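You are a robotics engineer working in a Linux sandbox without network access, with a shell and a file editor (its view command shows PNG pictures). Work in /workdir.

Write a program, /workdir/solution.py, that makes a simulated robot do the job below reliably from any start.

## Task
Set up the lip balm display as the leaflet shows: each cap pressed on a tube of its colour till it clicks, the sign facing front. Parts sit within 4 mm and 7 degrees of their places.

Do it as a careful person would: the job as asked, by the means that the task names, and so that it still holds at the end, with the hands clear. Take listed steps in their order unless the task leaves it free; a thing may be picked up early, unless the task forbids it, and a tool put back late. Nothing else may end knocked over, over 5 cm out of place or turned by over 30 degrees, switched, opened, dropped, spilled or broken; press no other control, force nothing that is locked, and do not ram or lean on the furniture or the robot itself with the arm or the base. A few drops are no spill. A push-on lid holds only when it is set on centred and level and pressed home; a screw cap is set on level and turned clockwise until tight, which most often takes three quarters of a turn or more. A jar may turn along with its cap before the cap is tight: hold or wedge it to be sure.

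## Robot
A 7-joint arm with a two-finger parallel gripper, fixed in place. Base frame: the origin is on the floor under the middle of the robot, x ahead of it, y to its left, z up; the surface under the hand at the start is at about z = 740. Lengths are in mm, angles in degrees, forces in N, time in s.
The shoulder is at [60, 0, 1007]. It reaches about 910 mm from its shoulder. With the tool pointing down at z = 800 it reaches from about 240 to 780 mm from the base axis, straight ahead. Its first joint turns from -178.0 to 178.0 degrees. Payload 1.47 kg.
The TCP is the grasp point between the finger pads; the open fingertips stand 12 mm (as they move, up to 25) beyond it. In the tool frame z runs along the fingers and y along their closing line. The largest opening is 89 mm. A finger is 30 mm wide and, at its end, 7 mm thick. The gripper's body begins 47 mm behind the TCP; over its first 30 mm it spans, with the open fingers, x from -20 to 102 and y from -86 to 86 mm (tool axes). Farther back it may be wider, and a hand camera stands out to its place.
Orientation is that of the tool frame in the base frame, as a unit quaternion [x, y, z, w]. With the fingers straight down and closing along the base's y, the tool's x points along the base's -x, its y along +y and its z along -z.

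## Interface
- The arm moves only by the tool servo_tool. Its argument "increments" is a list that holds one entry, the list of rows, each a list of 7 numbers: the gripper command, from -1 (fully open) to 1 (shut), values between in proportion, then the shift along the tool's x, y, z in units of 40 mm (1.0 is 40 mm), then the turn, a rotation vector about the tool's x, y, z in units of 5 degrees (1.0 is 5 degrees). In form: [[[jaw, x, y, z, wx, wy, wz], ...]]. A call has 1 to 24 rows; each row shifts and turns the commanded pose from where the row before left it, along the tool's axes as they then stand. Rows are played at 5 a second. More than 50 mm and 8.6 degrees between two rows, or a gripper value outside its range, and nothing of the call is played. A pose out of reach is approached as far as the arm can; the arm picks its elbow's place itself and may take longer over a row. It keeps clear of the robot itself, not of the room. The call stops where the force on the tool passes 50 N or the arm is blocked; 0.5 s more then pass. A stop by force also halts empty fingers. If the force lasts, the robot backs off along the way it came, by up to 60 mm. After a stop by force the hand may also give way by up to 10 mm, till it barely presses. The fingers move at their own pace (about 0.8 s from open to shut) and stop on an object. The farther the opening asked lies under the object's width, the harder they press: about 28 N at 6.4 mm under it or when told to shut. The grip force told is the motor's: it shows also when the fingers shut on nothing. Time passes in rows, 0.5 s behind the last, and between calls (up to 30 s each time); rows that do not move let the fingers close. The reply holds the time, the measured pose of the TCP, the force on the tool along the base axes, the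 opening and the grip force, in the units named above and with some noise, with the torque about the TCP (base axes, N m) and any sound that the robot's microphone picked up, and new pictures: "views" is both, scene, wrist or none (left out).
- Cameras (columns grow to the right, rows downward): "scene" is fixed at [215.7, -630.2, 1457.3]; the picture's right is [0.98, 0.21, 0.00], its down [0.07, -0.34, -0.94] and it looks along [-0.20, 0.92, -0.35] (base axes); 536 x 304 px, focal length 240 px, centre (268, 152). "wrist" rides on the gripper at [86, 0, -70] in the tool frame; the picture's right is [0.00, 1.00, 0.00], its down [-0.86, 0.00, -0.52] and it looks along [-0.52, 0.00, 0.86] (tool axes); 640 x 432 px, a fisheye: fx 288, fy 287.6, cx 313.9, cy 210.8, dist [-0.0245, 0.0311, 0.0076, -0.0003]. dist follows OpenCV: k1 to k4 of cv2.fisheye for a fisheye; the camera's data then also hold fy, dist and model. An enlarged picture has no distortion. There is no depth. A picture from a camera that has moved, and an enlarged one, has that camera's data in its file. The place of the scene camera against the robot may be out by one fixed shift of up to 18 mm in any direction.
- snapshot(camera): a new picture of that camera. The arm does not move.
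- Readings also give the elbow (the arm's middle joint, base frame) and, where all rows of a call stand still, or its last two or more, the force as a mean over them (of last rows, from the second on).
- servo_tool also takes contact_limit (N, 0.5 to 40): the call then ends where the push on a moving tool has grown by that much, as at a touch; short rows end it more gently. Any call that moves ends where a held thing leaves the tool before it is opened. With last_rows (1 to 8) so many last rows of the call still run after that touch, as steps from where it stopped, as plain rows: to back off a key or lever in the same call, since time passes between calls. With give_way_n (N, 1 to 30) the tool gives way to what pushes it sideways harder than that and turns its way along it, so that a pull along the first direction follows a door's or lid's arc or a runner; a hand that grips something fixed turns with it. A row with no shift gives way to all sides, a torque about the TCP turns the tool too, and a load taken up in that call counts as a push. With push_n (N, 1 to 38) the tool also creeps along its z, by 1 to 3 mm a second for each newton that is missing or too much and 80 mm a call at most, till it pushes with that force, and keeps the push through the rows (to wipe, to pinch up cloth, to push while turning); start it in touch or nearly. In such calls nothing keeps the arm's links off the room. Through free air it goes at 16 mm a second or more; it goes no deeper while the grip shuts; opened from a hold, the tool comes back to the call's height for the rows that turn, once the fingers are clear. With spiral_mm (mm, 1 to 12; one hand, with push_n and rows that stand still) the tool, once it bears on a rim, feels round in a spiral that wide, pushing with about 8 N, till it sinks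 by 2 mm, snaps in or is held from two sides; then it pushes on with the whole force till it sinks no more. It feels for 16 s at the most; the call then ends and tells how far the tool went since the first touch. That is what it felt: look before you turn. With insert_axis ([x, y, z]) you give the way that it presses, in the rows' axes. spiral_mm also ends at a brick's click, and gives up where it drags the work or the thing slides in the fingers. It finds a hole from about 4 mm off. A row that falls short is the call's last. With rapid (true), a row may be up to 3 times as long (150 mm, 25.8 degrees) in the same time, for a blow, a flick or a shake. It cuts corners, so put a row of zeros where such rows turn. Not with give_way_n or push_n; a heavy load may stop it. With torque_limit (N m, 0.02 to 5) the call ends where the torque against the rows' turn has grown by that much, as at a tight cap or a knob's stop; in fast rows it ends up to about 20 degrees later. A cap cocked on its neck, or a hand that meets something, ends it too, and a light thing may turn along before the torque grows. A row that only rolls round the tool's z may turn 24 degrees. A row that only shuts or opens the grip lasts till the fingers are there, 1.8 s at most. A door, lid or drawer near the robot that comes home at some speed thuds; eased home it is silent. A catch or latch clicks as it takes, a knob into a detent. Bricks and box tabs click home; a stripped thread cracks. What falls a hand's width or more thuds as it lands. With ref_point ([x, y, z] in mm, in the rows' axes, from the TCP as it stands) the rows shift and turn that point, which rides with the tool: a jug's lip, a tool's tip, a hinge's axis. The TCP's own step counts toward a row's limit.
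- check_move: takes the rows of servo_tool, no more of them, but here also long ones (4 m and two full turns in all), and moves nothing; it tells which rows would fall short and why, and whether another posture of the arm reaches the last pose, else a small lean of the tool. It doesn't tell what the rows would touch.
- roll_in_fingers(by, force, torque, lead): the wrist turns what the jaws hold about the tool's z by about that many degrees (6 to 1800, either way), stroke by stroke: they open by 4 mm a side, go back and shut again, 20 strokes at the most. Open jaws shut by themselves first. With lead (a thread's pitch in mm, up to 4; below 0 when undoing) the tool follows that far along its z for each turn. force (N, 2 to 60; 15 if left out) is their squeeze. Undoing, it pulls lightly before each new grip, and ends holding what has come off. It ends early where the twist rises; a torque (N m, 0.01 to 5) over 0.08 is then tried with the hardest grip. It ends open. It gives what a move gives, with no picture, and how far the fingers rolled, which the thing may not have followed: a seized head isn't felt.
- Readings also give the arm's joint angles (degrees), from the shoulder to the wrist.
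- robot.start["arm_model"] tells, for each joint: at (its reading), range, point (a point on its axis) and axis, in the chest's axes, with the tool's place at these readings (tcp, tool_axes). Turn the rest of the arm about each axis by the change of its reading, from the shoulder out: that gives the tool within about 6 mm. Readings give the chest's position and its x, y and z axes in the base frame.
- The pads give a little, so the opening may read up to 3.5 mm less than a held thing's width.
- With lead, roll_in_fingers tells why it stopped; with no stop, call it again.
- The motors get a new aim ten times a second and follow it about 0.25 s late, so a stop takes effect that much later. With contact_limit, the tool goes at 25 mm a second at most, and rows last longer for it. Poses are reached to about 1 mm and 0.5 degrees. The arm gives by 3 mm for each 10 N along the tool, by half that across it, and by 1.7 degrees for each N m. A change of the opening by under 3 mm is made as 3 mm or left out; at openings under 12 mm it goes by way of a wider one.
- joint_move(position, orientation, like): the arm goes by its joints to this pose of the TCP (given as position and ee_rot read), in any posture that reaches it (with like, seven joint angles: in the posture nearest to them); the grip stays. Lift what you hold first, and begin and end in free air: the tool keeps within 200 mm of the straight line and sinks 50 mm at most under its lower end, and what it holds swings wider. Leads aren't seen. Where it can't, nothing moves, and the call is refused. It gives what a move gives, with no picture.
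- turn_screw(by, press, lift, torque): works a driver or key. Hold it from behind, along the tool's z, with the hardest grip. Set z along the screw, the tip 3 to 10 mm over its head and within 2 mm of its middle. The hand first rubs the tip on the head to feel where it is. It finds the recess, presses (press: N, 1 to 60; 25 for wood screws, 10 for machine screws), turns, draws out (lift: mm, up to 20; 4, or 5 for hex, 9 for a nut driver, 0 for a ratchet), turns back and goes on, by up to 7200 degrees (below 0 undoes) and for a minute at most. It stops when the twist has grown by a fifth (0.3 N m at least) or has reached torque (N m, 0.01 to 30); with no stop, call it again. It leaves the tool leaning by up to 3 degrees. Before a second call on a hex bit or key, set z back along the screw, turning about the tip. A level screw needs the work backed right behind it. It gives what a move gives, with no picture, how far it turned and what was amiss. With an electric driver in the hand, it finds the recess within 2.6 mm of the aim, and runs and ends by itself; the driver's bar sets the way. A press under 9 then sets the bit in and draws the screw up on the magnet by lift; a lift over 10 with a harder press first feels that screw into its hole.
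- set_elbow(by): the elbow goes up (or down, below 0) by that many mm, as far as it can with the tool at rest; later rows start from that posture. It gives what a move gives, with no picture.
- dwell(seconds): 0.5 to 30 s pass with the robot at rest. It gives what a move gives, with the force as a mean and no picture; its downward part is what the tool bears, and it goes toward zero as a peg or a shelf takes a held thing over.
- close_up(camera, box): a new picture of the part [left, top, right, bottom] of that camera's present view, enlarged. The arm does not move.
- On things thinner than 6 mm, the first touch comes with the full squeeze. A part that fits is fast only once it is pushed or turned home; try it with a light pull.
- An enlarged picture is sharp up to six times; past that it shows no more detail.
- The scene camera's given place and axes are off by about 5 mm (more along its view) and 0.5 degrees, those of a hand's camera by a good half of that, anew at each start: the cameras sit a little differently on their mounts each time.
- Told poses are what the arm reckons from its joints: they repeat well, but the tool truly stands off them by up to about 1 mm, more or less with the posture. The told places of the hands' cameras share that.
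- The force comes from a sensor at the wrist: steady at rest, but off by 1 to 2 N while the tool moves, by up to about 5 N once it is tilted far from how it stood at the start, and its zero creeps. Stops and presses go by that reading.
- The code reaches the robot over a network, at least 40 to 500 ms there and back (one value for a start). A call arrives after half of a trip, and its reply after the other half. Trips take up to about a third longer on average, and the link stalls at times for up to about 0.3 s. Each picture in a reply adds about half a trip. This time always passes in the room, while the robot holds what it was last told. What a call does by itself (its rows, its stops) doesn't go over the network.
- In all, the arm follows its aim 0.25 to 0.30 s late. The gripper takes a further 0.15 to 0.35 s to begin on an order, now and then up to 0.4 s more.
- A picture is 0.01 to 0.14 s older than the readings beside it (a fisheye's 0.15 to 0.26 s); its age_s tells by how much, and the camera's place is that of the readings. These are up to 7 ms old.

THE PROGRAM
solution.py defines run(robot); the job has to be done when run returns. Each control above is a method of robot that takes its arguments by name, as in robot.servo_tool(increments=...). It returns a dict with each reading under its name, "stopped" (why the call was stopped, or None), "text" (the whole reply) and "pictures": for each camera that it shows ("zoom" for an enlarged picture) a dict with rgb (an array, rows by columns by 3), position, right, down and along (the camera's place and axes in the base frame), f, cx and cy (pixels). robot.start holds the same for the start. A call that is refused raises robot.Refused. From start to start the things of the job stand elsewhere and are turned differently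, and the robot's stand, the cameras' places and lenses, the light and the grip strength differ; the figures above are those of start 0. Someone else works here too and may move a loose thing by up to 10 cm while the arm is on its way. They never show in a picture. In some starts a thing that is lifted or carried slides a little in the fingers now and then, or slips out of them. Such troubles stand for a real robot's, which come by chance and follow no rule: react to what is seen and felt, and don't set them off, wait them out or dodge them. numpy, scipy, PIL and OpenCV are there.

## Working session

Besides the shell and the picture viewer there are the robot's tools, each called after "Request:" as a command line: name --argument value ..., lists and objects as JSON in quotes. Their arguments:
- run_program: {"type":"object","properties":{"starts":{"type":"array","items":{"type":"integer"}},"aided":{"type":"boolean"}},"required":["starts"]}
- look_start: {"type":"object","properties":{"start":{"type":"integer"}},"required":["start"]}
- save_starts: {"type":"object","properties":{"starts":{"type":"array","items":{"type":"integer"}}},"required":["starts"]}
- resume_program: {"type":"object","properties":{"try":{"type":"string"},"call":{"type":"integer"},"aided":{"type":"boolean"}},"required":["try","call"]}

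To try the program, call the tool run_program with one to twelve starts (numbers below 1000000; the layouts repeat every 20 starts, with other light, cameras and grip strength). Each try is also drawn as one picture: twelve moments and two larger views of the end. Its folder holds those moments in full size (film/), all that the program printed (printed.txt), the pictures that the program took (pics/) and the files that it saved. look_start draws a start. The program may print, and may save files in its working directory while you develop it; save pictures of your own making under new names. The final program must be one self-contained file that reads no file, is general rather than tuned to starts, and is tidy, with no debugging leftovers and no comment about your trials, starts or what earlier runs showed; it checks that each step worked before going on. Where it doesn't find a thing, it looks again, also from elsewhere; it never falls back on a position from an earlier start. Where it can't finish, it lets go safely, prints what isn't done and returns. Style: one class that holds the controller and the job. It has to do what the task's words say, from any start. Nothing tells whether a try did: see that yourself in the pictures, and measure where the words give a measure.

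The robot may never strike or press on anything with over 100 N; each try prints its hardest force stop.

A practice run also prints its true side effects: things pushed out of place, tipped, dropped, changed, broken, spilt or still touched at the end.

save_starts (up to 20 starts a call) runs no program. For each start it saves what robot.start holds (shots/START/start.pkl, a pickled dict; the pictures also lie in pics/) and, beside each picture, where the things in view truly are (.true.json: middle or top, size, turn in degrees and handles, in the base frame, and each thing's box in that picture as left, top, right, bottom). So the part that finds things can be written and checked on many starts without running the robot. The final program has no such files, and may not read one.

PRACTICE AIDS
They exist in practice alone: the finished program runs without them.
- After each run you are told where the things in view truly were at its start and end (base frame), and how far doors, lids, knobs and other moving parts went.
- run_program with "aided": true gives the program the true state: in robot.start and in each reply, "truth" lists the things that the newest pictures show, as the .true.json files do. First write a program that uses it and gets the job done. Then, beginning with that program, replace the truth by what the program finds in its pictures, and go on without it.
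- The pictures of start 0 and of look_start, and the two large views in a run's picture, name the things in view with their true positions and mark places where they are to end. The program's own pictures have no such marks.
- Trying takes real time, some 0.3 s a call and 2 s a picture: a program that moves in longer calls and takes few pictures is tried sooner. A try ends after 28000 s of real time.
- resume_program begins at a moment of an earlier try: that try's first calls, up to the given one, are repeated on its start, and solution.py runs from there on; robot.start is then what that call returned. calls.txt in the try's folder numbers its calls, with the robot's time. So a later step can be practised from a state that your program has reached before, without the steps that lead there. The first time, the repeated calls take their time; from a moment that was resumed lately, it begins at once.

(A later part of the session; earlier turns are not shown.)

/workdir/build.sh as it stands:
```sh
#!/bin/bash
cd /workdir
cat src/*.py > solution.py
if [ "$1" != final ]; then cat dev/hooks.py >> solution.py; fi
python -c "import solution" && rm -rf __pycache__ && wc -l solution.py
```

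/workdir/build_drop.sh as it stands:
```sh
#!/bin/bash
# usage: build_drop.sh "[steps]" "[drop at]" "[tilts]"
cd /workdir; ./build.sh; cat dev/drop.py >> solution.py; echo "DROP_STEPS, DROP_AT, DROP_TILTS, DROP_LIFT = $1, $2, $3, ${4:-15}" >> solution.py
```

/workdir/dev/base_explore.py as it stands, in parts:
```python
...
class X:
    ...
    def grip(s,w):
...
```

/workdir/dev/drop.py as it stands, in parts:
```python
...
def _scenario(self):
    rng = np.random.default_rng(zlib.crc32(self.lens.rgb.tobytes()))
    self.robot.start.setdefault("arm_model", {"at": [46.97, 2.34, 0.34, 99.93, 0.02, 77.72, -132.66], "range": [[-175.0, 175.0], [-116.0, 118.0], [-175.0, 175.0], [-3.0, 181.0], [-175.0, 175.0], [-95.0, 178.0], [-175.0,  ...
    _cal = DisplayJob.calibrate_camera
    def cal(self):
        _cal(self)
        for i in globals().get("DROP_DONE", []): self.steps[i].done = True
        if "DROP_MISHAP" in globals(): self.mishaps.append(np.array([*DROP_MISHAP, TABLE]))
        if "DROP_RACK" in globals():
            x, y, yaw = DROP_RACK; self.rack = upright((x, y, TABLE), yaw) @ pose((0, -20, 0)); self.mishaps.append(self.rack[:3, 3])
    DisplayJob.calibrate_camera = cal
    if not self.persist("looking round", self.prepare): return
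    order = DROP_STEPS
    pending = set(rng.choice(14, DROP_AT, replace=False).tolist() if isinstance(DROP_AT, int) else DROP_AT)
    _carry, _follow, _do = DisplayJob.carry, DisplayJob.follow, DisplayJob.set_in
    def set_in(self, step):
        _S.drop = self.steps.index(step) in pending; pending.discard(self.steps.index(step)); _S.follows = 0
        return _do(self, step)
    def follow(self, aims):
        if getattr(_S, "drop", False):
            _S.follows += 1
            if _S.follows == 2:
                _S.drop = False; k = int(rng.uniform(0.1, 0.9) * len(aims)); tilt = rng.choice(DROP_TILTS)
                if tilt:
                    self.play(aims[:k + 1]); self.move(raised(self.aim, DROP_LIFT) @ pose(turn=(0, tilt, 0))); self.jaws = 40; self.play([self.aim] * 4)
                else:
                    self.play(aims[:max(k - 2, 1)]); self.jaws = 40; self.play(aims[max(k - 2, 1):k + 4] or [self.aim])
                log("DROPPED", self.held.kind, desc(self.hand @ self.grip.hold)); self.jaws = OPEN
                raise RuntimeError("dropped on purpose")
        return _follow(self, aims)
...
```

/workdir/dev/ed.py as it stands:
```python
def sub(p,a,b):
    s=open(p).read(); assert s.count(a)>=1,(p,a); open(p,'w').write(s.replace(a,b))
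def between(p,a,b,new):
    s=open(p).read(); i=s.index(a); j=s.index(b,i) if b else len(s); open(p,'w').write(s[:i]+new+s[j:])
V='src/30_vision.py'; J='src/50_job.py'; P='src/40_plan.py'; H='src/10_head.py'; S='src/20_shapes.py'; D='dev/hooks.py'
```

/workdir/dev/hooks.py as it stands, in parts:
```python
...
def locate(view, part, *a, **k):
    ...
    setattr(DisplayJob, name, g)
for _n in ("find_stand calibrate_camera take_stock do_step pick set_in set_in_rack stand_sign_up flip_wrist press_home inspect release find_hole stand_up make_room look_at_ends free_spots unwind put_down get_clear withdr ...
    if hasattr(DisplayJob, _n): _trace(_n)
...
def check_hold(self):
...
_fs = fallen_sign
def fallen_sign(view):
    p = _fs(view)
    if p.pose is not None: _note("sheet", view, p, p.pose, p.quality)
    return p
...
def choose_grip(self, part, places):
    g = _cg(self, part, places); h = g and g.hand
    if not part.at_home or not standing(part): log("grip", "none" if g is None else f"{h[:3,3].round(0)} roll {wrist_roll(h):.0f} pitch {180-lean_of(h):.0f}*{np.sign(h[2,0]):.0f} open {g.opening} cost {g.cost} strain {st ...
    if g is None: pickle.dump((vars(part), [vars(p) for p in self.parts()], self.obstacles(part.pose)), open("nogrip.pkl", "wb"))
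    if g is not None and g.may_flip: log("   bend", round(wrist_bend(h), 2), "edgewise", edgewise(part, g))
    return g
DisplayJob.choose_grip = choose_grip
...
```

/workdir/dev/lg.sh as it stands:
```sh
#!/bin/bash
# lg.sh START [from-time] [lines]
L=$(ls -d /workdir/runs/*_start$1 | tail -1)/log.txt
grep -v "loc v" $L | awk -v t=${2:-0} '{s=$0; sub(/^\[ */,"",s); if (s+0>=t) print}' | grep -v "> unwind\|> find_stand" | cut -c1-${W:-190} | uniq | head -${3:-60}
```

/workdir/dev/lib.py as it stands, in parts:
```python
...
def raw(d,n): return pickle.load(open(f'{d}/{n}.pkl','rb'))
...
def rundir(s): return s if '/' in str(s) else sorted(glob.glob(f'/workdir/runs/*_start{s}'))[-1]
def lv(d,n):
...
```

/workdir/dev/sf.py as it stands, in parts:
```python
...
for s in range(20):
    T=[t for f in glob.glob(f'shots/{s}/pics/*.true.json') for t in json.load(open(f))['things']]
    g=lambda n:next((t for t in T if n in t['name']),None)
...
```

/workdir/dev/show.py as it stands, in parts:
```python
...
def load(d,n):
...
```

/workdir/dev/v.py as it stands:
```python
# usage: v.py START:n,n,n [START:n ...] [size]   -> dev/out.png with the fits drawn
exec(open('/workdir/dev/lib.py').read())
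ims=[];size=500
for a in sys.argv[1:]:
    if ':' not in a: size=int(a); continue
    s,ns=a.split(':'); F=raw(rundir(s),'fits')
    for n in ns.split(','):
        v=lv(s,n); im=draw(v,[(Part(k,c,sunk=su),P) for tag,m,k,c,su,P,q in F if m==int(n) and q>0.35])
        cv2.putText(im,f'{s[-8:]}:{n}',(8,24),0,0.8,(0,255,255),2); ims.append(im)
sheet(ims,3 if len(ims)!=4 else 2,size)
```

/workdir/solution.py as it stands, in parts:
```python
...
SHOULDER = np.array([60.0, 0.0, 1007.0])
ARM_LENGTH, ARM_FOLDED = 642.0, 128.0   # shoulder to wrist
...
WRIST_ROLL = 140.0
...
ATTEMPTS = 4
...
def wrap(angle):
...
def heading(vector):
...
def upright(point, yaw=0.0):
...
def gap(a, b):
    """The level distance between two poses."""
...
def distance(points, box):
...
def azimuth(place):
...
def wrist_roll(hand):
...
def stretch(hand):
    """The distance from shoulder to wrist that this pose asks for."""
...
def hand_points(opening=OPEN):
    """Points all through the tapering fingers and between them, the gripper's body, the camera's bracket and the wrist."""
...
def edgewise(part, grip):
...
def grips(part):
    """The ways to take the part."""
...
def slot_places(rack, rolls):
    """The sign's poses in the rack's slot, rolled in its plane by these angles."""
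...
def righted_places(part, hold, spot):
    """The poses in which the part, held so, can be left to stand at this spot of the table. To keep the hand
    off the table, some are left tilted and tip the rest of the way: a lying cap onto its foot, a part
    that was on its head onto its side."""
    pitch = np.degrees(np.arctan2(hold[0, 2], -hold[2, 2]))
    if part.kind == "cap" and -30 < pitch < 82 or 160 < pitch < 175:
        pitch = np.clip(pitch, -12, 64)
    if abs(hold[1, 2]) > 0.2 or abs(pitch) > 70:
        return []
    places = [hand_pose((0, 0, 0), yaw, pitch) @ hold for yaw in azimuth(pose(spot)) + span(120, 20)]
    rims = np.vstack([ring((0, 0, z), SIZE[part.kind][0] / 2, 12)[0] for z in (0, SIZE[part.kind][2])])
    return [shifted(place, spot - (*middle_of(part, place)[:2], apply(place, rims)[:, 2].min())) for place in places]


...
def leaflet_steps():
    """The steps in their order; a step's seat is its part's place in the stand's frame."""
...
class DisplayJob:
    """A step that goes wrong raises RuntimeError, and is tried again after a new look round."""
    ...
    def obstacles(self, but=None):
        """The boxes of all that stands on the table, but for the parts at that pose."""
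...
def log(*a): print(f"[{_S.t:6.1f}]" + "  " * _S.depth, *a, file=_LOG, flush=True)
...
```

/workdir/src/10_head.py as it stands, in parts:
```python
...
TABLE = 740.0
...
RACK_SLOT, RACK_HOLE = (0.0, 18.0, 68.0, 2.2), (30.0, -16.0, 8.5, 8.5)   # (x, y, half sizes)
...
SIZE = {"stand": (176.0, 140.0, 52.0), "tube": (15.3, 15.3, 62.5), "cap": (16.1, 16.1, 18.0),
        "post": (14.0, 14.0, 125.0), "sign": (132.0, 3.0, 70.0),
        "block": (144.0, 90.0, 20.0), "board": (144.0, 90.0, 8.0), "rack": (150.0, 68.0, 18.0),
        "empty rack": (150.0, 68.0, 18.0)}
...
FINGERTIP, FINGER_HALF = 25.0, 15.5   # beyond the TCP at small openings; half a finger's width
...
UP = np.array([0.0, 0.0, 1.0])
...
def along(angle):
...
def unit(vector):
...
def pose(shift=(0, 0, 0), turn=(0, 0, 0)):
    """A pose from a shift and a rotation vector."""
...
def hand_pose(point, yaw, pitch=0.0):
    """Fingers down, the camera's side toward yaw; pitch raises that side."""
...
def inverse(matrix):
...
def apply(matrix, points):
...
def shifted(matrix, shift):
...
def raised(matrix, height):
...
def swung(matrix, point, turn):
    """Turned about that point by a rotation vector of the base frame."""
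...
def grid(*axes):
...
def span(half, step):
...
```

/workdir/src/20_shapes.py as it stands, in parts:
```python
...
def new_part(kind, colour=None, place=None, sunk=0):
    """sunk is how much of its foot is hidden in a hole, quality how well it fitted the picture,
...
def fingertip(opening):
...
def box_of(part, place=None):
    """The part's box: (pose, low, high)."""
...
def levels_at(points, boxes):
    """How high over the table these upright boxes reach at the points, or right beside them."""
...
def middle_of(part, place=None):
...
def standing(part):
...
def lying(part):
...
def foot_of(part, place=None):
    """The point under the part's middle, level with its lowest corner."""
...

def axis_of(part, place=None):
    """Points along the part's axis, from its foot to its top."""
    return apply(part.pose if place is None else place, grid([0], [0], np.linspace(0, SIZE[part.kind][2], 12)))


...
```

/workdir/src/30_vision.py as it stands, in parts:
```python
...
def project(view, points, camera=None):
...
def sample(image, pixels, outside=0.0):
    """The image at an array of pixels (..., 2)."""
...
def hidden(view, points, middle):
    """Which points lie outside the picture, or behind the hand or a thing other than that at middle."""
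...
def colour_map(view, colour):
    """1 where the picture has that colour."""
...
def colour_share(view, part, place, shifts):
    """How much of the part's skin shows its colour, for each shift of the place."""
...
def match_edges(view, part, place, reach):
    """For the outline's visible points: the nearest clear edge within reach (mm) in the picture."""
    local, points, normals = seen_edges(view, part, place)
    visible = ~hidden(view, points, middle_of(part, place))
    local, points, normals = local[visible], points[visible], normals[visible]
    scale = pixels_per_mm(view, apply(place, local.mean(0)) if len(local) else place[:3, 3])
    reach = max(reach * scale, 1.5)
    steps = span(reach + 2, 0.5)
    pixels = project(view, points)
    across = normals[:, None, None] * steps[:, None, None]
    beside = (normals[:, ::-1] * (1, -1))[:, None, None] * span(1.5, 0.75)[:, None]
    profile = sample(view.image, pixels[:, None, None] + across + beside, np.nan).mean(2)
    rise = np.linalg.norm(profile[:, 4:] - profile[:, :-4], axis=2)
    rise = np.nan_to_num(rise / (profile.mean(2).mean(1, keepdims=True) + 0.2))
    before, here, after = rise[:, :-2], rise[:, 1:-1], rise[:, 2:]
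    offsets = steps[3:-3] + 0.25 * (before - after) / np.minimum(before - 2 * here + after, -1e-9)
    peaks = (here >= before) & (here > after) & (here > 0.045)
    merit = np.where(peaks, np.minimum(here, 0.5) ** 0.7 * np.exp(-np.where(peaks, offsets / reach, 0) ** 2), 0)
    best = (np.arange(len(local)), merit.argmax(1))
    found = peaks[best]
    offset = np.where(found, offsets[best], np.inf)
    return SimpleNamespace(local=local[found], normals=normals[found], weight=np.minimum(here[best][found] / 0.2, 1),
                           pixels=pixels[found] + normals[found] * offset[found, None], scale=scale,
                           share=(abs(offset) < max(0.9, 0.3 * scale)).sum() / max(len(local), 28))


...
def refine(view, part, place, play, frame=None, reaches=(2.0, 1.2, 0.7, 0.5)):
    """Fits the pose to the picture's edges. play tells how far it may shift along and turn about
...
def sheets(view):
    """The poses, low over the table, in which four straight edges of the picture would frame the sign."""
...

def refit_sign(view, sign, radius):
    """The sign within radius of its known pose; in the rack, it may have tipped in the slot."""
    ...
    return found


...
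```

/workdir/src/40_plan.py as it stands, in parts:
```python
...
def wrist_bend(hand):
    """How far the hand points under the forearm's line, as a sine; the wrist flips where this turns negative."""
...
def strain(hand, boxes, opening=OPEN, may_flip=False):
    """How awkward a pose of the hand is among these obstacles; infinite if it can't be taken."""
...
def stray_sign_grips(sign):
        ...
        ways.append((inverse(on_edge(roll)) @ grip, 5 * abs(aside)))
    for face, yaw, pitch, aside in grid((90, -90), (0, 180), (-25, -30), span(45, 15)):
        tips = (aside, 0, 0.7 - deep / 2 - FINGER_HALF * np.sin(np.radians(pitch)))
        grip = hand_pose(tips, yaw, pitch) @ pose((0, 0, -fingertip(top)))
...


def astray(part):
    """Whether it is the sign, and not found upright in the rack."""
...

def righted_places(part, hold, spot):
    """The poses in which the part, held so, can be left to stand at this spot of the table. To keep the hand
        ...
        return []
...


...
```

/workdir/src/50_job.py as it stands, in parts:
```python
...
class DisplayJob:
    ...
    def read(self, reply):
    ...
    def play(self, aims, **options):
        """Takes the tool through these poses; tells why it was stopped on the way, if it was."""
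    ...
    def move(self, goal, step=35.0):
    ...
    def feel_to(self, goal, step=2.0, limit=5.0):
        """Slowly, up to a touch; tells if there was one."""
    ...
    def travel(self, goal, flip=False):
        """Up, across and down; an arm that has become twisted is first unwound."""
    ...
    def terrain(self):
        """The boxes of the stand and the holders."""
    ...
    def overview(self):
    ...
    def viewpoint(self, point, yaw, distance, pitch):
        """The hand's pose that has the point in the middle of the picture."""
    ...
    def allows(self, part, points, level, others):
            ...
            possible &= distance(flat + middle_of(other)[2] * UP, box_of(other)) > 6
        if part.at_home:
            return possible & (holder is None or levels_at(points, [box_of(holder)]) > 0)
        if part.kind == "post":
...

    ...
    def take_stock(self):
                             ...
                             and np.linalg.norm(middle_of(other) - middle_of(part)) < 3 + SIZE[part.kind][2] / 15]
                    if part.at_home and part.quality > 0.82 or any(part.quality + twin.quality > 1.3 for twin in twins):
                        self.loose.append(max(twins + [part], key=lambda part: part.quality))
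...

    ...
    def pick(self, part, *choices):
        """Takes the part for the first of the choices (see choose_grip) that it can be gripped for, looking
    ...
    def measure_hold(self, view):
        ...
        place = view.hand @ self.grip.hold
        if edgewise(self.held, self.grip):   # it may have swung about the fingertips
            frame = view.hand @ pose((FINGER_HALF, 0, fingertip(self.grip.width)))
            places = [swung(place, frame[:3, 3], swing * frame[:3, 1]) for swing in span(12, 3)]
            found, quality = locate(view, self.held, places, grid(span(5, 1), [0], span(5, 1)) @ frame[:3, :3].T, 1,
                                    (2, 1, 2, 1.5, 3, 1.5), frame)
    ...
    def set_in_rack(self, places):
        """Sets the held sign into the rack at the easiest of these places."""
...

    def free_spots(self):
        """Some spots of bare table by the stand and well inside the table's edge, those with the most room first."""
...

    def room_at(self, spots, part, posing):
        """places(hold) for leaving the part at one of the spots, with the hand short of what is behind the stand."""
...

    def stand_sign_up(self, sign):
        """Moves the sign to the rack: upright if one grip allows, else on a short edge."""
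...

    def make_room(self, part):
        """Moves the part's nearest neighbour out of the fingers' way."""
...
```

```bash
cd /workdir && grep "loc v.* sign .*q \(0.[6-9]\|1\)" runs/058_start132/log.txt | cut -c1-150 | sed -n '4,14p'; python dev/v.py 132:24,31,52,91,40,138 500
```

```text
[ 716.4]     loc v35 sign  [599.5 313.4 811.8] yaw 40.9 lean 90.1 q 0.62 err [116.2  55.5 -14.2] tilt 16 yaw -140.0
[ 716.4]     loc v36 sign  [605.8 324.2 746. ] yaw 131.5 lean 8.3 q 0.66 err [149.6  43.5 -45.4] tilt 16 yaw -140.0
[ 716.4]     loc v36 sign  [602.8 316.2 811.4] yaw 41.3 lean 90.0 q 0.62 err [119.6  58.4 -14.7] tilt 16 yaw -140.0
[ 716.4]     loc v37 sign  [601.9 315.4 811.8] yaw 41.0 lean 90.0 q 0.62 err [118.7  57.6 -14.2] tilt 16 yaw -140.0
[ 716.4]     loc v41 sign  [543.  125.3 798. ] yaw -141.9 lean 112.8 q 0.79 err [  63.3 -133.1  -41.5] tilt 16 yaw -140.0
[ 727.0]     loc v48 sign  [593.7 334.5 746. ] yaw 132.4 lean 6.0 q 0.75 err [131.6  47.5 -45.2] tilt 16 yaw -140.0
[ 738.7]     loc v54 sign  [585.  338.4 746. ] yaw 130.8 lean 2.4 q 0.62 err [123.6  54.1 -45. ] tilt 16 yaw -140.0
[ 746.5]     loc v61 sign  [620.4 311.1 746. ] yaw 127.1 lean 11.6 q 0.79 err [153.4  26.5 -45.7] tilt 16 yaw -140.0
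[ 773.1]     loc v69 sign  [613.6 329.9 746. ] yaw 136.9 lean 11.6 q 0.62 err [154.1  38.9 -45.7] tilt 16 yaw -140.0
[ 781.5]     loc v77 sign  [615.3 309.5 746. ] yaw 131.2 lean 8.8 q 0.64 err [151.2  22.1 -45.4] tilt 16 yaw -140.0
[ 791.5]     loc v83 sign  [605.8 323.5 746. ] yaw 131.4 lean 8.7 q 0.67 err [149.7  43.  -45.4] tilt 16 yaw -140.0
```

View /workdir/dev/out.png

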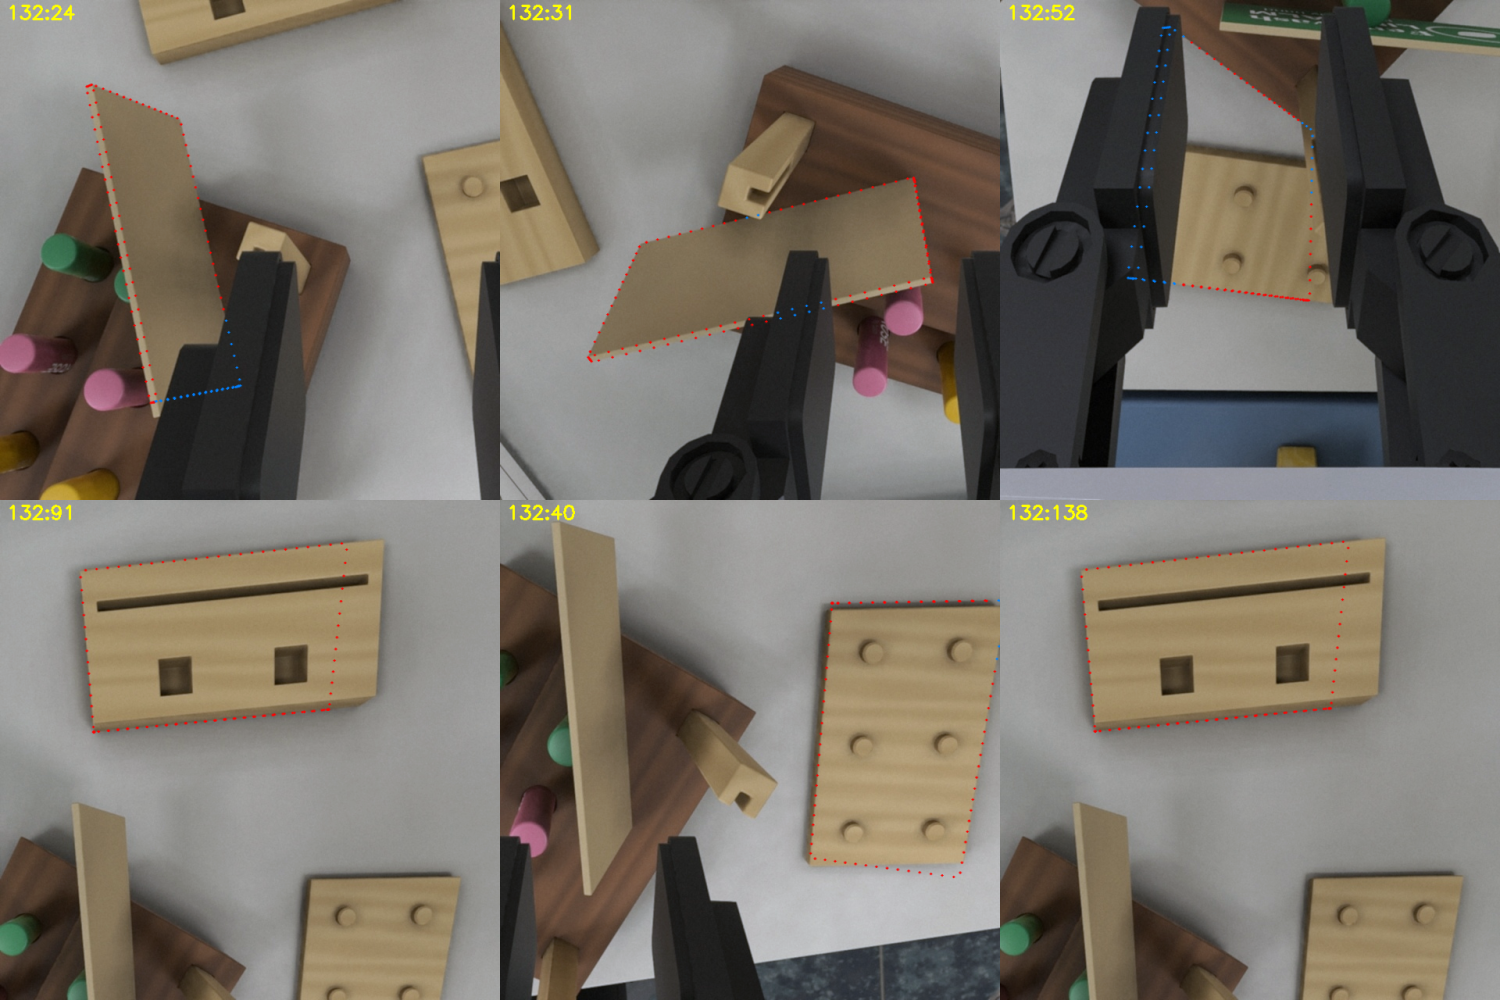

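```bash
cd /workdir && cat > dev/e.py <<'E'
exec(open('dev/ed.py').read())
sub(V,'''    return SimpleNamespace(local=local[found], normals=normals[found], weight=np.minimum(here[best][found] / 0.2, 1),
                           pixels=pixels[found] + normals[found] * offset[found, None], scale=scale,
                           share=(abs(offset) < max(0.9, 0.3 * scale)).sum() / max(len(local), 28))''',
'''    met = local[abs(offset) < max(0.9, 0.3 * scale)]
    return SimpleNamespace(local=local[found], normals=normals[found], weight=np.minimum(here[best][found] / 0.2, 1),
                           pixels=pixels[found] + normals[found] * offset[found, None], scale=scale,
                           met=met, share=len(met) / max(len(local), 28))''')
between(V,'def fallen_sign(view):','def refit_sign','''def framed(view, sign, place):
    """Whether each of the sign's four sides shows in the picture at that place."""
    (wide, deep, top), (x, y, z) = SIZE["sign"], match_edges(view, sign, place, 0.5).met.T
    return all((side & (abs(y) == deep / 2)).sum() > 7 for side in (x == -wide / 2, x == wide / 2, z == 0, z == top))


def fallen_sign(view):
    """The sign where it fits the picture best, whatever its pose."""
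    sign = new_part("sign")
    likely = sorted((place for place in sheets(view) if colour_share(view, sign, place, np.zeros((1, 3)))[0] > 0.5),
                    key=lambda place: -match_edges(view, sign, place, 1.5).weight.sum())[:8]
    for place in likely:
        place, quality = refine(view, sign, place, (6, 6, 6, 4, 4, 4), pose(middle_of(sign, place)), (3, 2, 1, 0.7, 0.5))
        if quality > max(sign.quality, 0.7) and foot_of(sign, place)[2] > TABLE - 7 and framed(view, sign, place):
            sign.pose, sign.quality = place, quality
    return sign


''')
sub(J,'''        if part.at_home:
            return possible''','''        if part.kind == "sign" and self.rack is not None:
            return possible & (abs(apply(inverse(self.rack), points)[:, 1] - RACK_SLOT[1]) < 8 + SIZE["sign"][0] / 16)
        if part.at_home:
            return possible''')
sub(J,'''if part.at_home and part.quality > 0.82 or any(''','''if part.quality > (0.82 if part.at_home else 0.9 if part.kind == "sign" else 1) or any(''')
E
python dev/e.py; cat > dev/t4.py <<'E'
exec(open('/workdir/dev/lib.py').read())
for r in sys.argv[1:]:
  d=rundir(r)
  for f in sorted(glob.glob(d+'/v*.pkl'))[8:int(os.environ.get('N',70))]:
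    n=int(f[-7:-4]); v=lv(d,n)
    if v.fisheye is not None: continue
    t=[t for t in v.truth if 'display sign' in t['name']]; s=fallen_sign(v)
    if s.pose is not None: print(r,n,f'{s.quality:.2f}',(middle_of(s)-t[0]['centre']).round(1) if t else middle_of(s).round(0))
E
python dev/t4.py 132 127
```

```text
132 31 0.97 [-0.3 -0.2  0.5]
132 40 0.72 [  43.8 -105.9   25.3]
132 41 0.76 [  43.1 -104.8   26. ]
132 43 0.74 [  43.9 -106.1   24.9]
132 46 0.74 [  86.6 -112.3  -30. ]
132 66 0.76 [127.9  31.2 -18. ]
127 12 0.96 [-1.  -2.  -1.5]
127 15 0.95 [-0.8 -2.1 -1.8]
127 28 0.95 [-0.  -1.7  0.1]
127 34 0.93 [ 0.4 -2.7 -1.4]
127 38 0.93 [-0.8 -2.3 -1.5]
127 41 0.94 [-0.8 -2.3 -1.7]
127 52 0.95 [-0.  -2.   0.2]
127 53 0.93 [ 0.  -2.   0.2]
127 54 0.89 [ 0.3 -2.5  0.7]
127 55 0.93 [ 0.1 -1.9  0. ]
127 56 0.93 [-0.1 -1.9  0.2]
127 61 0.91 [ 0.8 -2.9 -1.6]
127 65 0.94 [-0.4 -2.3 -1.9]
127 68 0.91 [-0.5 -2.3 -2. ]
```

```bash
cd /workdir && sed -i 's/max(sign.quality, 0.7) and/max(sign.quality, 0.8) and/' src/30_vision.py && python - <<'E'
exec(open('/workdir/dev/lib.py').read())
for r,n in ((127,27),(132,24)):
    F=raw(rundir(r),'fits'); P=[P for tag,m,k,c,su,P,q in F if m==n and tag=='sheet'][0]
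    v=lv(r,n); x,y,z=match_edges(v,new_part('sign'),P,.5).met.T
    print([(s&(abs(y)==1.5)).sum() for s in (x==-66,x==66,z==0,z==70)])
E
python dev/v.py 127:27 132:66 400
```

```text
[np.int64(14), np.int64(7), np.int64(17), np.int64(40)]
[np.int64(0), np.int64(14), np.int64(48), np.int64(18)]
```

```bash
cd /workdir && sed -i 's/(abs(y) == deep \/ 2)).sum() > 7/(abs(y) == deep \/ 2)).sum() > 5/' src/30_vision.py && cat > dev/bs.sh <<'E'
#!/bin/bash
# sign practice build: bs.sh "[drop at]" "extra python"
cd /workdir; ./build_drop.sh "[14]" "$1" "[0]"; echo 'DROP_DONE=range(14)' >> solution.py; echo "$2" >> solution.py; sed -i 's/^ATTEMPTS = 8/ATTEMPTS = 4/' solution.py
E
chmod +x dev/bs.sh; dev/bs.sh "[14]" ""
```

```text
1908 solution.py
```

Request:
resume_program --try "056_start132" --call 336 --aided true

```text
start 132: the program ran to its end; ended at 867 s after 196 calls; force stops 0; side effects: none; picture: runs/059_start132/film.png
truly, at the start (base frame, mm): display stand middle [400.0, 279.0, 766.0], turned -173.0 degrees; mint lip balm middle [304.0, 463.0, 776.0], turned -116.0 degrees; rose lip balm middle [237.0, 474.0, 776.0], turned -91.0 degrees; honey lip balm middle [320.0, 529.0, 776.0], turned -66.0 degrees; mint lip balm middle [263.0, 436.0, 776.0], turned -41.0 degrees; rose lip balm middle [346.0, 491.0, 776.0], turned -16.0 degrees; honey lip balm middle [279.0, 502.0, 776.0], turned 9.0 degrees; sign post middle [593.0, 340.0, 806.0], turned -50.0 degrees; sign post middle [632.0, 294.0, 806.0], turned -140.0 degrees; display sign middle [640.0, 340.0, 781.0], turned -50.0 degrees; balm cap middle [583.0, 141.0, 757.0], turned 127.0 degrees; balm cap middle [556.0, 178.0, 757.0], turned 127.0 degrees; balm cap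 middle [516.0, 148.0, 757.0], turned 127.0 degrees; balm cap middle [503.0, 81.0, 757.0], turned 127.0 degrees; pale rail middle [127.0, 573.0, 747.0], turned -40.0 degrees; pouring block middle [292.0, 482.0, 750.0], turned -56.0 degrees
truly, at the end (base frame, mm): display stand middle [400.0, 279.0, 766.0], turned -173.0 degrees; mint lip balm middle [440.0, 329.0, 781.0], turned -80.0 degrees; rose lip balm middle [400.0, 278.0, 803.0], turned -133.0 degrees; honey lip balm middle [350.0, 319.0, 781.0], turned -40.0 degrees; mint lip balm middle [445.0, 283.0, 803.0], turned -125.0 degrees; rose lip balm middle [395.0, 324.0, 781.0], turned -12.0 degrees; honey lip balm middle [356.0, 272.0, 803.0], turned -93.0 degrees; sign post middle [473.0, 237.0, 824.0], turned -173.0 degrees; sign post middle [338.0, 222.0, 824.0], turned 7.0 degrees; display sign middle [527.0, 296.0, 741.0], turned -83.0 degrees; balm cap middle [445.0, 283.0, 830.0], turned 157.0 degrees; balm cap middle [395.0, 324.0, 808.0], turned -151.0 degrees; balm cap middle [350.0, 319.0, 808.0], turned -149.0 degrees; balm cap middle [440.0, 329.0, 808.0], turned -153.0 degrees; balm cap middle [400.0, 278.0, 830.0], turned 124.0 degrees; balm cap middle [356.0, 272.0, 830.0], turned 144.0 degrees
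looking round: the views of the stand don't agree
sign: dropped on purpose
sign: the sign is not where it was
sign: the sign can't be gripped for its place
sign: the sign can't be gripped for its place
FAILED sign
```

```bash
cd /workdir && dev/lg.sh 132 595 62; grep -m12 "loc v.* stand" runs/059_start132/log.txt | cut -c1-140
```

```text
[ 622.2] > calibrate_camera call 15
[ 650.2]   !! the views of the stand don't agree
[ 650.2] > get_clear call 31
[ 661.2] > calibrate_camera call 37
[ 683.6] mount [2.45 0.28 1.48] [ 0.04 -0.33  0.63] [400.7 278.7 740. ] yaw -174.2 lean 0.0
[ 683.6] > take_stock call 50
[ 690.9] > do_step sign  call 55
[ 690.9]   > pick sign  call 55
[ 715.1]     call 63 {'contact_limit': 5.0} p [645.8, 345.2, 817.7] F [-0.7, 0.8, -0.1] w 38.0 q [ 16  65 -14  64 -92] |  | 
[ 717.1]     opening 2.7 grip force 19.2
[ 718.9]   > set_in sign call 65
[ 724.3]     call 68 {} p [480.7, 281.4, 977.6] F [-0.8, 0.2, -0.4] w 39.9 q [  6 107  -1  66 -11] |  | thud
[ 724.3]     DROPPED sign [480.4 281.2 905.5] yaw -135.0 lean 0.1
[ 724.3]     !! dropped on purpose
[ 724.3]   !! dropped on purpose
[ 724.3] > get_clear call 68
[ 729.2] > do_step sign  call 72
[ 735.8]   > inspect sign call 75
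[ 735.8]   > take_stock call 76
[ 743.4]     sheet v33 sign  [563.2 301.8 743.9] yaw -83.1 lean 89.5 q 0.81 err [1.4 1.6 3.2] tilt 90 yaw -83.0
[ 751.4]     sheet v41 sign  [563.8 299.2 740.2] yaw -83.3 lean 91.1 q 1.00 err [ 2.1 -0.8 -1.5] tilt 90 yaw -83.0
[ 751.4]   > stand_sign_up sign call 98
[ 751.4]     > pick sign   call 98
[ 751.4]       grip none
[ 761.6]       !! the sign is not where it was
[ 761.6]     !! the sign is not where it was
[ 761.6]   !! the sign is not where it was
[ 761.6] > get_clear call 102
[ 768.5] > do_step sign  call 106
[ 775.4]   > inspect sign call 109
[ 775.4]   > take_stock call 110
[ 782.5]     sheet v52 sign  [493.9 293.7 742.5] yaw 97.1 lean 91.5 q 0.84 err [1.6 2.1 0.6] tilt 90 yaw -83.0
[ 791.7]     sheet v65 sign  [494.3 291.1 739.2] yaw 96.7 lean 89.6 q 0.96 err [ 2.1 -0.8 -1.5] tilt 90 yaw -83.0
[ 791.7]   > stand_sign_up sign call 133
[ 791.7]     > pick sign   call 133
[ 791.7]       grip none
[ 804.0]       hollowness (right way round) v66 0.0
[ 804.0]       grip none
[ 804.0]   > stand_sign_up sign call 137
[ 804.0]     > pick sign   call 137
[ 804.0]       grip none
[ 805.6]       hollowness (right way round) v67 0.0
[ 805.6]       grip none
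[ 805.6]   > stand_sign_up sign call 139
[ 805.6]     > pick sign   call 139
[ 805.6]       grip none
[ 807.2]       hollowness (right way round) v68 0.0
[ 807.2]       grip none
[ 807.2]   > stand_sign_up sign call 141
[ 807.2]     > pick sign   call 141
[ 807.2]       grip none
[ 808.8]       hollowness (right way round) v69 0.0
[ 808.8]       grip none
[ 808.8]   > stand_sign_up sign call 143
[ 808.8]     > pick sign   call 143
[ 808.8]       grip none
[ 810.4]       hollowness (right way round) v70 0.0
[ 810.4]       grip none
[ 810.4]   > stand_sign_up sign call 145
[ 810.4]     > pick sign   call 145
[ 810.4]       grip none
[ 812.1]       hollowness (right way round) v71 0.0
[ 600.6]   loc v2 stand  [400.2 281.3 741.1] yaw -173.5 lean 0.0 q 0.68 err [0.2 2.3 1.1] tilt 0 yaw -173.0
[ 605.3]   loc v3 stand  [400.1 280.8 743.3] yaw -173.4 lean 0.0 q 0.67 err [0.1 1.8 3.3] tilt 0 yaw -173.0
[ 609.5]   loc v4 stand  [400.7 281.8 740.3] yaw -173.2 lean 0.0 q 0.66 err [0.8 2.8 0.3] tilt 0 yaw -173.0
[ 609.5]   loc v4 stand  [-640.8  329.4  750.3] yaw -34.1 lean 0.0 q 0.50 err [-1040.8    50.4    10.3] tilt 0 yaw -173.0
[ 613.8]     loc v5 stand  [204.6 648.3 740. ] yaw 0.0 lean 0.0 q 0.00 
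[ 613.8]     loc v5 stand  [771.4 398.5 736. ] yaw 111.1 lean 0.0 q 0.28 
[ 613.8]     loc v5 stand  [403.7 278.3 736. ] yaw -173.3 lean 0.0 q 0.56 err [ 3.7 -0.7 -4. ] tilt 0 yaw -173.0
[ 618.7]       loc v6 stand  [400.6 281.2 741.3] yaw -173.5 lean 0.0 q 0.68 err [0.6 2.2 1.3] tilt 0 yaw -173.0
[ 618.7]       loc v6 stand  [217.9 643.6 740. ] yaw 0.0 lean 0.0 q 0.00 
[ 622.2]       loc v7 stand  [765.4 409.  735.2] yaw 121.2 lean 0.0 q 0.32 err [365.4 130.   -4.8] tilt 0 yaw -173.0
[ 622.2]       loc v7 stand  [401.5 281.5 742.3] yaw -173.3 lean 0.0 q 0.71 err [1.5 2.5 2.3] tilt 0 yaw -173.0
[ 650.2]   loc v9 stand  [399.5 279.  740.5] yaw -173.5 lean 0.1 q 0.72 err [-0.5 -0.1  0.5] tilt 0 yaw -173.0
```

```bash
cd /workdir && python - <<'E'
exec(open('/workdir/dev/ed.py').read())
sub('dev/drop.py','''        _cal(self)
''','''        if "DROP_MOUNT" in globals(): self.mount, self.stand.pose = pose(*DROP_MOUNT), upright(*DROP_STAND)
        else: _cal(self)
''')
sub('dev/drop.py','''    DisplayJob.calibrate_camera = cal
''','''    DisplayJob.calibrate_camera = cal
    if "DROP_MOUNT" in globals():
        self.stand.pose = upright(*DROP_STAND); self.outlook = azimuth(self.stand.pose); self.mount = pose(*DROP_MOUNT)
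''')
sub('dev/drop.py','rng = np.random.default_rng(zlib.crc32(self.lens.rgb.tobytes()))','rng = np.random.default_rng(globals().get("DROP_SEED") or zlib.crc32(self.lens.rgb.tobytes()))')
sub('dev/drop.py','k = int(rng.uniform(0.1, 0.9) * len(aims))','k = int(globals().get("DROP_FRACTION", rng.uniform(0.1, 0.9)) * len(aims))')
open('dev/bs.sh','w').write('''#!/bin/bash
# sign practice build: bs.sh START "[steps]" "[drop at]" "extra python"
cd /workdir; ./build_drop.sh "$2" "$3" "[0]"; echo "DROP_DONE=range($2[0])" >> solution.py; echo "$4" >> solution.py; sed -i 's/^ATTEMPTS = 8/ATTEMPTS = 4/' solution.py
L=$(ls -d runs/*_start$1 | head -1)/log.txt; [ -f $L ] || L=$(ls runs/*_start$1/log.txt | head -1)
python - $L >> solution.py <<'F'
import sys,re
l=[l for l in open(sys.argv[1]) if ' mount ' in l][0].split('mount')[1]; n=[float(x) for x in re.findall(r'-?[0-9]+\\.?[0-9]*',l)]
print(f'DROP_MOUNT=({n[:3]},{n[3:6]}); DROP_STAND=({n[6:9]},{n[9]})')
F
tail -1 solution.py
''')
E
cat > dev/sf2.py <<'E'
exec(open('/workdir/dev/lib.py').read())
import json,collections
def why(hand,boxes,opening):
    l=stretch(hand)
    if not ARM_FOLDED<l<ARM_LENGTH: return 'reach'
    if abs(wrist_roll(hand))>WRIST_ROLL: return 'roll'
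    p=apply(hand,hand_points(opening))
    if p[:,2].min()<TABLE+1: return 'table'
    if min(distance(p,b).min() for b in boxes)<1: return 'hit'
    return 'ok'
for s in (0,1,2,3,13):
    T=[t for f in glob.glob(f'shots/{s}/pics/*.true.json') for t in json.load(open(f))['things']]
    g=lambda n:next((t for t in T if n in t['name']),None)
    sg,st=g('display sign'),g('display stand')
    j=DisplayJob.__new__(DisplayJob); j.steps=leaflet_steps(); j.stand=new_part('stand',place=upright((*st['centre'][:2],TABLE),st['yaw']))
    for x in j.steps[:-1]: x.done=True
    j.rack=upright((*sg['centre'][:2],TABLE),sg['yaw'])@pose((0,-20,0)); j.holders={'rack':new_part('rack','wood',j.rack)}; j.loose=[]
    print(s,round(gap(j.rack,pose(SHOULDER))),round(wrap(heading(j.rack[:3,1])-azimuth(j.rack))),'stand at',apply(inverse(j.rack),j.stand.pose[:3,3]).round(0))
    for p in slot_places(j.rack,[90,270])[:2]:
        part=new_part('sign',place=p,sunk=13); c=collections.Counter()
        for gr in grips(part):
            if gr.hold[2,2]<-0.8 and not edgewise(part,gr):
                w2=sorted(why(q@inverse(gr.hold),j.obstacles(),gr.opening) for q in slot_places(j.rack,[0]))
                c[(round(np.degrees(np.arcsin(gr.hand[2,0]))),round(wrist_roll(gr.hand)/10)*10,why(gr.hand,j.obstacles(),gr.opening),*w2)]+=1
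        print('  top toward',np.sign((inverse(j.rack)@p)[0,2]),dict(c))
E
python dev/sf2.py
```

```text
0 577 22 stand at [-203.  -90.    0.]
  top toward 1.0 {(-65, 70, 'reach', 'ok', 'ok'): 5, (-58, 70, 'reach', 'hit', 'ok'): 1, (-58, 70, 'reach', 'ok', 'ok'): 4, (65, -110, 'reach', 'hit', 'ok'): 3, (65, -110, 'reach', 'ok', 'ok'): 2, (58, -110, 'reach', 'hit', 'ok'): 4}
  top toward -1.0 {(65, 70, 'hit', 'ok', 'ok'): 2, (65, 70, 'hit', 'hit', 'ok'): 3, (58, 70, 'hit', 'hit', 'ok'): 4, (-65, -110, 'table', 'ok', 'ok'): 2, (-65, -110, 'hit', 'ok', 'ok'): 3, (-58, -110, 'table', 'ok', 'ok'): 1, (-58, -110, 'hit', 'ok', 'ok'): 3, (-58, -110, 'hit', 'hit', 'ok'): 1}
1 627 54 stand at [-230.    8.    0.]
  top toward 1.0 {(-65, 30, 'reach', 'ok', 'reach'): 4, (-65, 30, 'reach', 'ok', 'roll'): 1, (-58, 40, 'reach', 'ok', 'reach'): 5, (65, -150, 'reach', 'reach', 'roll'): 4, (65, -150, 'reach', 'ok', 'roll'): 1, (58, -140, 'reach', 'reach', 'roll'): 4}
  top toward -1.0 {(65, 40, 'hit', 'ok', 'roll'): 1, (65, 40, 'hit', 'reach', 'roll'): 1, (65, 40, 'ok', 'reach', 'roll'): 3, (58, 40, 'ok', 'reach', 'roll'): 4, (-65, -140, 'roll', 'ok', 'roll'): 1, (-65, -140, 'roll', 'ok', 'reach'): 4, (-58, -140, 'roll', 'ok', 'reach'): 5}
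2 687 17 stand at [-178. -140.    0.]
  top toward 1.0 {(-65, 70, 'reach', 'ok', 'reach'): 5, (-58, 70, 'reach', 'ok', 'reach'): 5, (65, -110, 'reach', 'ok', 'reach'): 5, (58, -110, 'reach', 'ok', 'reach'): 4}
  top toward -1.0 {(65, 80, 'hit', 'ok', 'reach'): 1, (65, 80, 'ok', 'ok', 'reach'): 4, (58, 80, 'ok', 'ok', 'reach'): 4, (-65, -100, 'table', 'ok', 'reach'): 2, (-65, -100, 'ok', 'ok', 'reach'): 3, (-58, -100, 'table', 'ok', 'reach'): 1, (-58, -100, 'ok', 'ok', 'reach'): 4}
3 712 4 stand at [-196. -130.    0.]
  top toward 1.0 {(-65, 80, 'reach', 'reach', 'reach'): 5, (-58, 80, 'reach', 'reach', 'reach'): 5, (65, -100, 'reach', 'reach', 'reach'): 5, (58, -100, 'reach', 'reach', 'reach'): 4}
  top toward -1.0 {(65, 90, 'reach', 'reach', 'reach'): 5, (58, 90, 'reach', 'reach', 'reach'): 4, (-65, -90, 'reach', 'reach', 'reach'): 5, (-58, -90, 'reach', 'reach', 'reach'): 5}
13 560 41 stand at [-203.  -13.    0.]
  top toward 1.0 {(-65, 50, 'reach', 'hit', 'ok'): 1, (-65, 50, 'reach', 'ok', 'ok'): 4, (-58, 50, 'reach', 'hit', 'ok'): 2, (-58, 50, 'reach', 'ok', 'ok'): 3, (65, -130, 'reach', 'hit', 'ok'): 4, (65, -130, 'reach', 'ok', 'ok'): 1, (58, -130, 'reach', 'hit', 'ok'): 4}
  top toward -1.0 {(65, 50, 'hit', 'ok', 'ok'): 1, (65, 50, 'hit', 'hit', 'ok'): 4, (58, 50, 'hit', 'hit', 'ok'): 4, (-65, -130, 'table', 'ok', 'ok'): 2, (-65, -130, 'hit', 'ok', 'ok'): 2, (-65, -130, 'hit', 'hit', 'ok'): 1, (-58, -130, 'table', 'ok', 'ok'): 1, (-58, -130, 'hit', 'ok', 'ok'): 2, (-58, -130, 'hit', 'hit', 'ok'): 2}
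```

```bash
cd /workdir && cp -r src /tmp/src_v8 && cat > dev/e.py <<'E'
exec(open('dev/ed.py').read())
sub(P,"grid((90, -90), (0, 180), (-25, -30), span(45, 15))","grid((90, -90), (0, 180), (-12, -25), span(45, 15))")
sub(P,"0.7 - deep / 2 - FINGER_HALF * np.sin(np.radians(pitch)))","0.7 - deep / 2 - FINGER_HALF * np.sin(np.radians(pitch)))")
sub(P,'''def righted_places(part, hold, spot):''','''def by_top_corner(hold):
    """Whether the fingers hold the sign over a short edge, next to its top."""
    return abs(hold[2, 0]) > 0.99 and inverse(hold)[2, 3] > SIZE["sign"][2] - 20


def rolling_path(hold, place):
    """The hand's poses that roll the sign, held by a top corner, over the opposite one till it stands at
    that place; it turns by a right angle in the fingers on the way."""
    side, turn = np.sign(inverse(hold)[0, 3]), np.cross(UP, hold[:3, 2])
    return [place @ swung(pose(), (-side * SIZE["sign"][0] / 2, 0, 0), (0, side * (angle - 90) / 2, 0))
            @ inverse(swung(hold, (0, 0, FINGERTIP - 10), angle * turn)) for angle in np.linspace(0, 90, 37)]


def righted_places(part, hold, spot):''')
between(J,'    def free_spots(self):','    def room_at(','''    def survey(self):
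        """Points of the table round the stand, and for each: how far it is from the known things, and how
        far from the table's edge and anything else."""
        middle, boxes = self.stand.pose[:3, 3], self.obstacles()
        points = grid(span(340, 10), span(340, 10), [0]) + middle
        room, bare = np.min([distance(points, box) for box in boxes], 0), False
        for roll in (-80, 80):
            self.travel(self.viewpoint(middle - 60 * along(azimuth(self.stand.pose)), azimuth(self.stand.pose) - roll, 380, 10))
            view = self.overview()
            bare |= (sample(colour_map(view, "lit"), project(view, points)) > 0.9) & ~hidden(view, points, SHOULDER)
        known = (bare | (room < 35)).reshape(int(np.sqrt(len(points))), -1)
        return points, room, 10 * distance_transform_edt(np.pad(known, 1))[1:-1, 1:-1].ravel()

    def free_spots(self):
        """Some spots of bare table by the stand and well inside the table's edge, those with the most room first."""
        points, room, margin = self.survey()
        reach = np.linalg.norm((points - SHOULDER)[:, :2], axis=1)
        usable = (room > 35) & (margin > 45) & (reach > 260) & (reach < gap(self.stand.pose, pose(SHOULDER)) + 80)
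        merit = np.minimum(room, 80) + np.minimum(margin, 90) / 2 - np.linalg.norm(points - self.stand.pose[:3, 3], axis=1) / 4
        chosen = []
        for spot in points[usable][np.argsort(-merit[usable])]:
            if all(np.linalg.norm(spot - other) > 45 for other in chosen):
                chosen.append(spot)
        return chosen[:10]

''')
between(J,'    def stand_sign_up(self, sign):','    def make_room(','''    def slide_sign(self, sign, places):
        """Draws the sign, with the shut fingertips on its middle, to where it lies flat and can be gripped for the places."""
        points, _, margin = self.survey()
        unsafe, middle, boxes = points[margin == 0], middle_of(sign), self.terrain()
        normal = sign.pose[:3, 1] * np.sign(sign.pose[2, 1])
        flat = swung(sign.pose, middle, np.degrees(np.arccos(min(normal[2], 1))) * unit(np.cross(normal, UP)))
        flat = raised(flat, TABLE - foot_of(sign, flat)[2])
        face = apply(flat, grid(span(66, 11), [0], np.linspace(0, SIZE["sign"][2], 8)))
        self.loose = [other for other in self.loose if other is not sign]
        for shift in sorted(grid(span(200, 20), span(200, 20), [0]), key=np.linalg.norm):
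            overlaps = [np.count_nonzero(levels_at(face + share * shift, boxes)) for share in np.linspace(0, 1, 12)]
            sign.pose = shifted(flat, shift)
            if (not overlaps[-1] and max(overlaps) <= overlaps[0] + 2 and distance(unsafe, box_of(sign)).min(initial=99) > 20
                    and self.choose_grip(sign, places)):
                break
        else:
            raise RuntimeError("there is no room to slide the sign")
        self.jaws = 0
        hands = [hand_pose(middle + FINGERTIP * UP, azimuth(flat) + roll) for roll in span(120, 30)]
        touch = min(hands, key=lambda hand: sum(strain(shifted(hand, 8 * UP + at * shift), self.obstacles(), 0) for at in (0, 0.5, 1)))
        self.travel(raised(touch, 25))
        self.feel_to(raised(touch, -6), 1.5, 3)
        self.play(self.path(shifted(self.aim, shift), 3), push_n=4)
        self.move(raised(self.aim, 30), 8)
        self.mishaps.append(foot_of(sign))
        self.loose.append(sign)

    def roll_upright(self, spots):
        """Turns the sign, held by a top corner, upright in the fingers by rolling it on the table at one of the spots."""
        boxes, edge = self.obstacles(), grid(span(66, 11), [0], [0])
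        places = [place for spot in spots for yaw in range(0, 360, 30) for place in [upright(spot, yaw)]
                  if min(distance(apply(place, edge), box).min() for box in boxes) > 15]
        paths = [(sum(strain(hand, boxes) for hand in path[::12]) + index / 10, place, path) for index, place in enumerate(places)
                 for path in [rolling_path(self.grip.hold, place)]]
        cost, place, path = min(paths, key=lambda choice: choice[0], default=(np.inf, None, None))
        if cost == np.inf:
            raise RuntimeError("there is no room to turn the sign")
        self.travel(raised(path[0], 12))
        self.check_hold()
        self.feel_to(raised(path[0], -8), 1, 2)
        self.play([raised(hand, 2) for hand in path[2:]], contact_limit=25)
        self.feel_to(raised(self.aim, -12), 1, 10)
        self.grip.hold = inverse(self.hand) @ shifted(place, (self.hand - path[-1])[:3, 3] * (1, 1, 0))
        self.move(raised(self.aim, 30), 8)

    def stand_sign_up(self, sign):
        """Moves the sign to the rack: upright if one grip allows, else on a short edge, to be rolled upright from there."""
        if self.rack is None:
            raise RuntimeError("the sign is not in its rack")
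        upright_places, on_end = slot_places(self.rack, [0]), slot_places(self.rack, [90, 270])
        if sign.sunk and lying(sign):
            spots = self.free_spots()
            if self.pick(sign, lambda hold: on_end * by_top_corner(hold)):
                self.roll_upright(spots)
                self.set_in_rack(upright_places)
        elif places := self.pick(sign, lambda hold: upright_places, lambda hold: on_end):
            self.set_in_rack(places)
        elif not self.choose_grip(sign, lambda hold: upright_places + on_end):
            self.slide_sign(sign, lambda hold: on_end)

''')
sub(J,'''        if edgewise(self.held, self.grip):   # it may have swung about the fingertips
            frame = view.hand @ pose((FINGER_HALF, 0, fingertip(self.grip.width)))
            places = [swung(place, frame[:3, 3], swing * frame[:3, 1]) for swing in span(12, 3)]
            found, quality = locate(view, self.held, places, grid(span(5, 1), [0], span(5, 1))''','''        if astray(self.held):   # it may have swung about the fingertips
            frame = view.hand @ pose((0, 0, fingertip(self.grip.width)))
            places = [swung(place, frame[:3, 3], swing * frame[:3, 1]) for swing in span(12, 3)]
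            found, quality = locate(view, self.held, places, grid(span(9, 1), [0], span(6, 1))''')
sub(V,'''            sign.pose, sign.quality = place, quality
''','''            sign.pose, sign.quality = grounded(sign, place), quality
''')
sub(S,'''def axis_of(part, place=None):''','''def grounded(sign, place):
    """That pose of the sign, set on the table if it is within a few mm of it, and flat if nearly so."""
    if foot_of(sign, place)[2] > TABLE + 5:
        return place
    place = flattened(sign, place) if abs(place[2, 1]) > 0.998 else place
    return raised(place, TABLE - foot_of(sign, place)[2])


def flattened(sign, place):
    """That pose of the sign, turned level about its middle."""
    normal = place[:3, 1] * np.sign(place[2, 1])
    return swung(place, middle_of(sign, place), np.degrees(np.arccos(min(normal[2], 1))) * unit(np.cross(normal, UP)))


def axis_of(part, place=None):''')
sub(J,'''        normal = sign.pose[:3, 1] * np.sign(sign.pose[2, 1])
        flat = swung(sign.pose, middle, np.degrees(np.arccos(min(normal[2], 1))) * unit(np.cross(normal, UP)))
        flat = raised(flat, TABLE - foot_of(sign, flat)[2])
''','''        flat = raised(flattened(sign, sign.pose), TABLE + SIZE["sign"][1] / 2 - middle[2])
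''')
sub(D,"set_in set_in_rack","set_in set_in_rack slide_sign roll_upright")
sub(D,'''    if not part.at_home or not standing(part): log("grip"''','''    if (not part.at_home or not standing(part)) and (g or part.kind != "sign"): log("grip"''')
sub(D,'''    if g is None: pickle.dump''','''    if g is None and part.kind != "sign": pickle.dump''')
sub(D,'''    if g is not None and g.may_flip: log("   bend", round(wrist_bend(h), 2), "edgewise", edgewise(part, g))
''','')
E
python dev/e.py; grep -n "v46 \|v42 \|v43 \|v44 " runs/059_start132/log.txt | grep "sign" | tail -3 | cut -c1-150; grep -B2 -m1 "sign is not where" runs/059_start132/log.txt | cut -c1-150;  dev/bs.sh 132 "[14]" "[14]" "DROP_FRACTION=0.55"
```

```text
66:[ 751.4]     loc v42 sign  [563.8 299.2 740.2] yaw -83.3 lean 91.0 q 0.96 err [ 2.  -0.9 -1.5] tilt 90 yaw -83.0
72:[ 761.6]       loc v43 sign  [560.5 307.8 740.2] yaw -84.4 lean 90.8 q 0.38 err [-1.3  8.4 -1.4] tilt 90 yaw -83.0
[ 751.4]       > unwind call 98
[ 761.6]       loc v43 sign  [560.5 307.8 740.2] yaw -84.4 lean 90.8 q 0.38 err [-1.3  8.4 -1.4] tilt 90 yaw -83.0
[ 761.6]       !! the sign is not where it was
1989 solution.py
DROP_MOUNT=([1.01, -0.24, 1.51],[-0.18, 0.02, 0.03]); DROP_STAND=([400.3, 278.7, 740.0],-173.5)
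```

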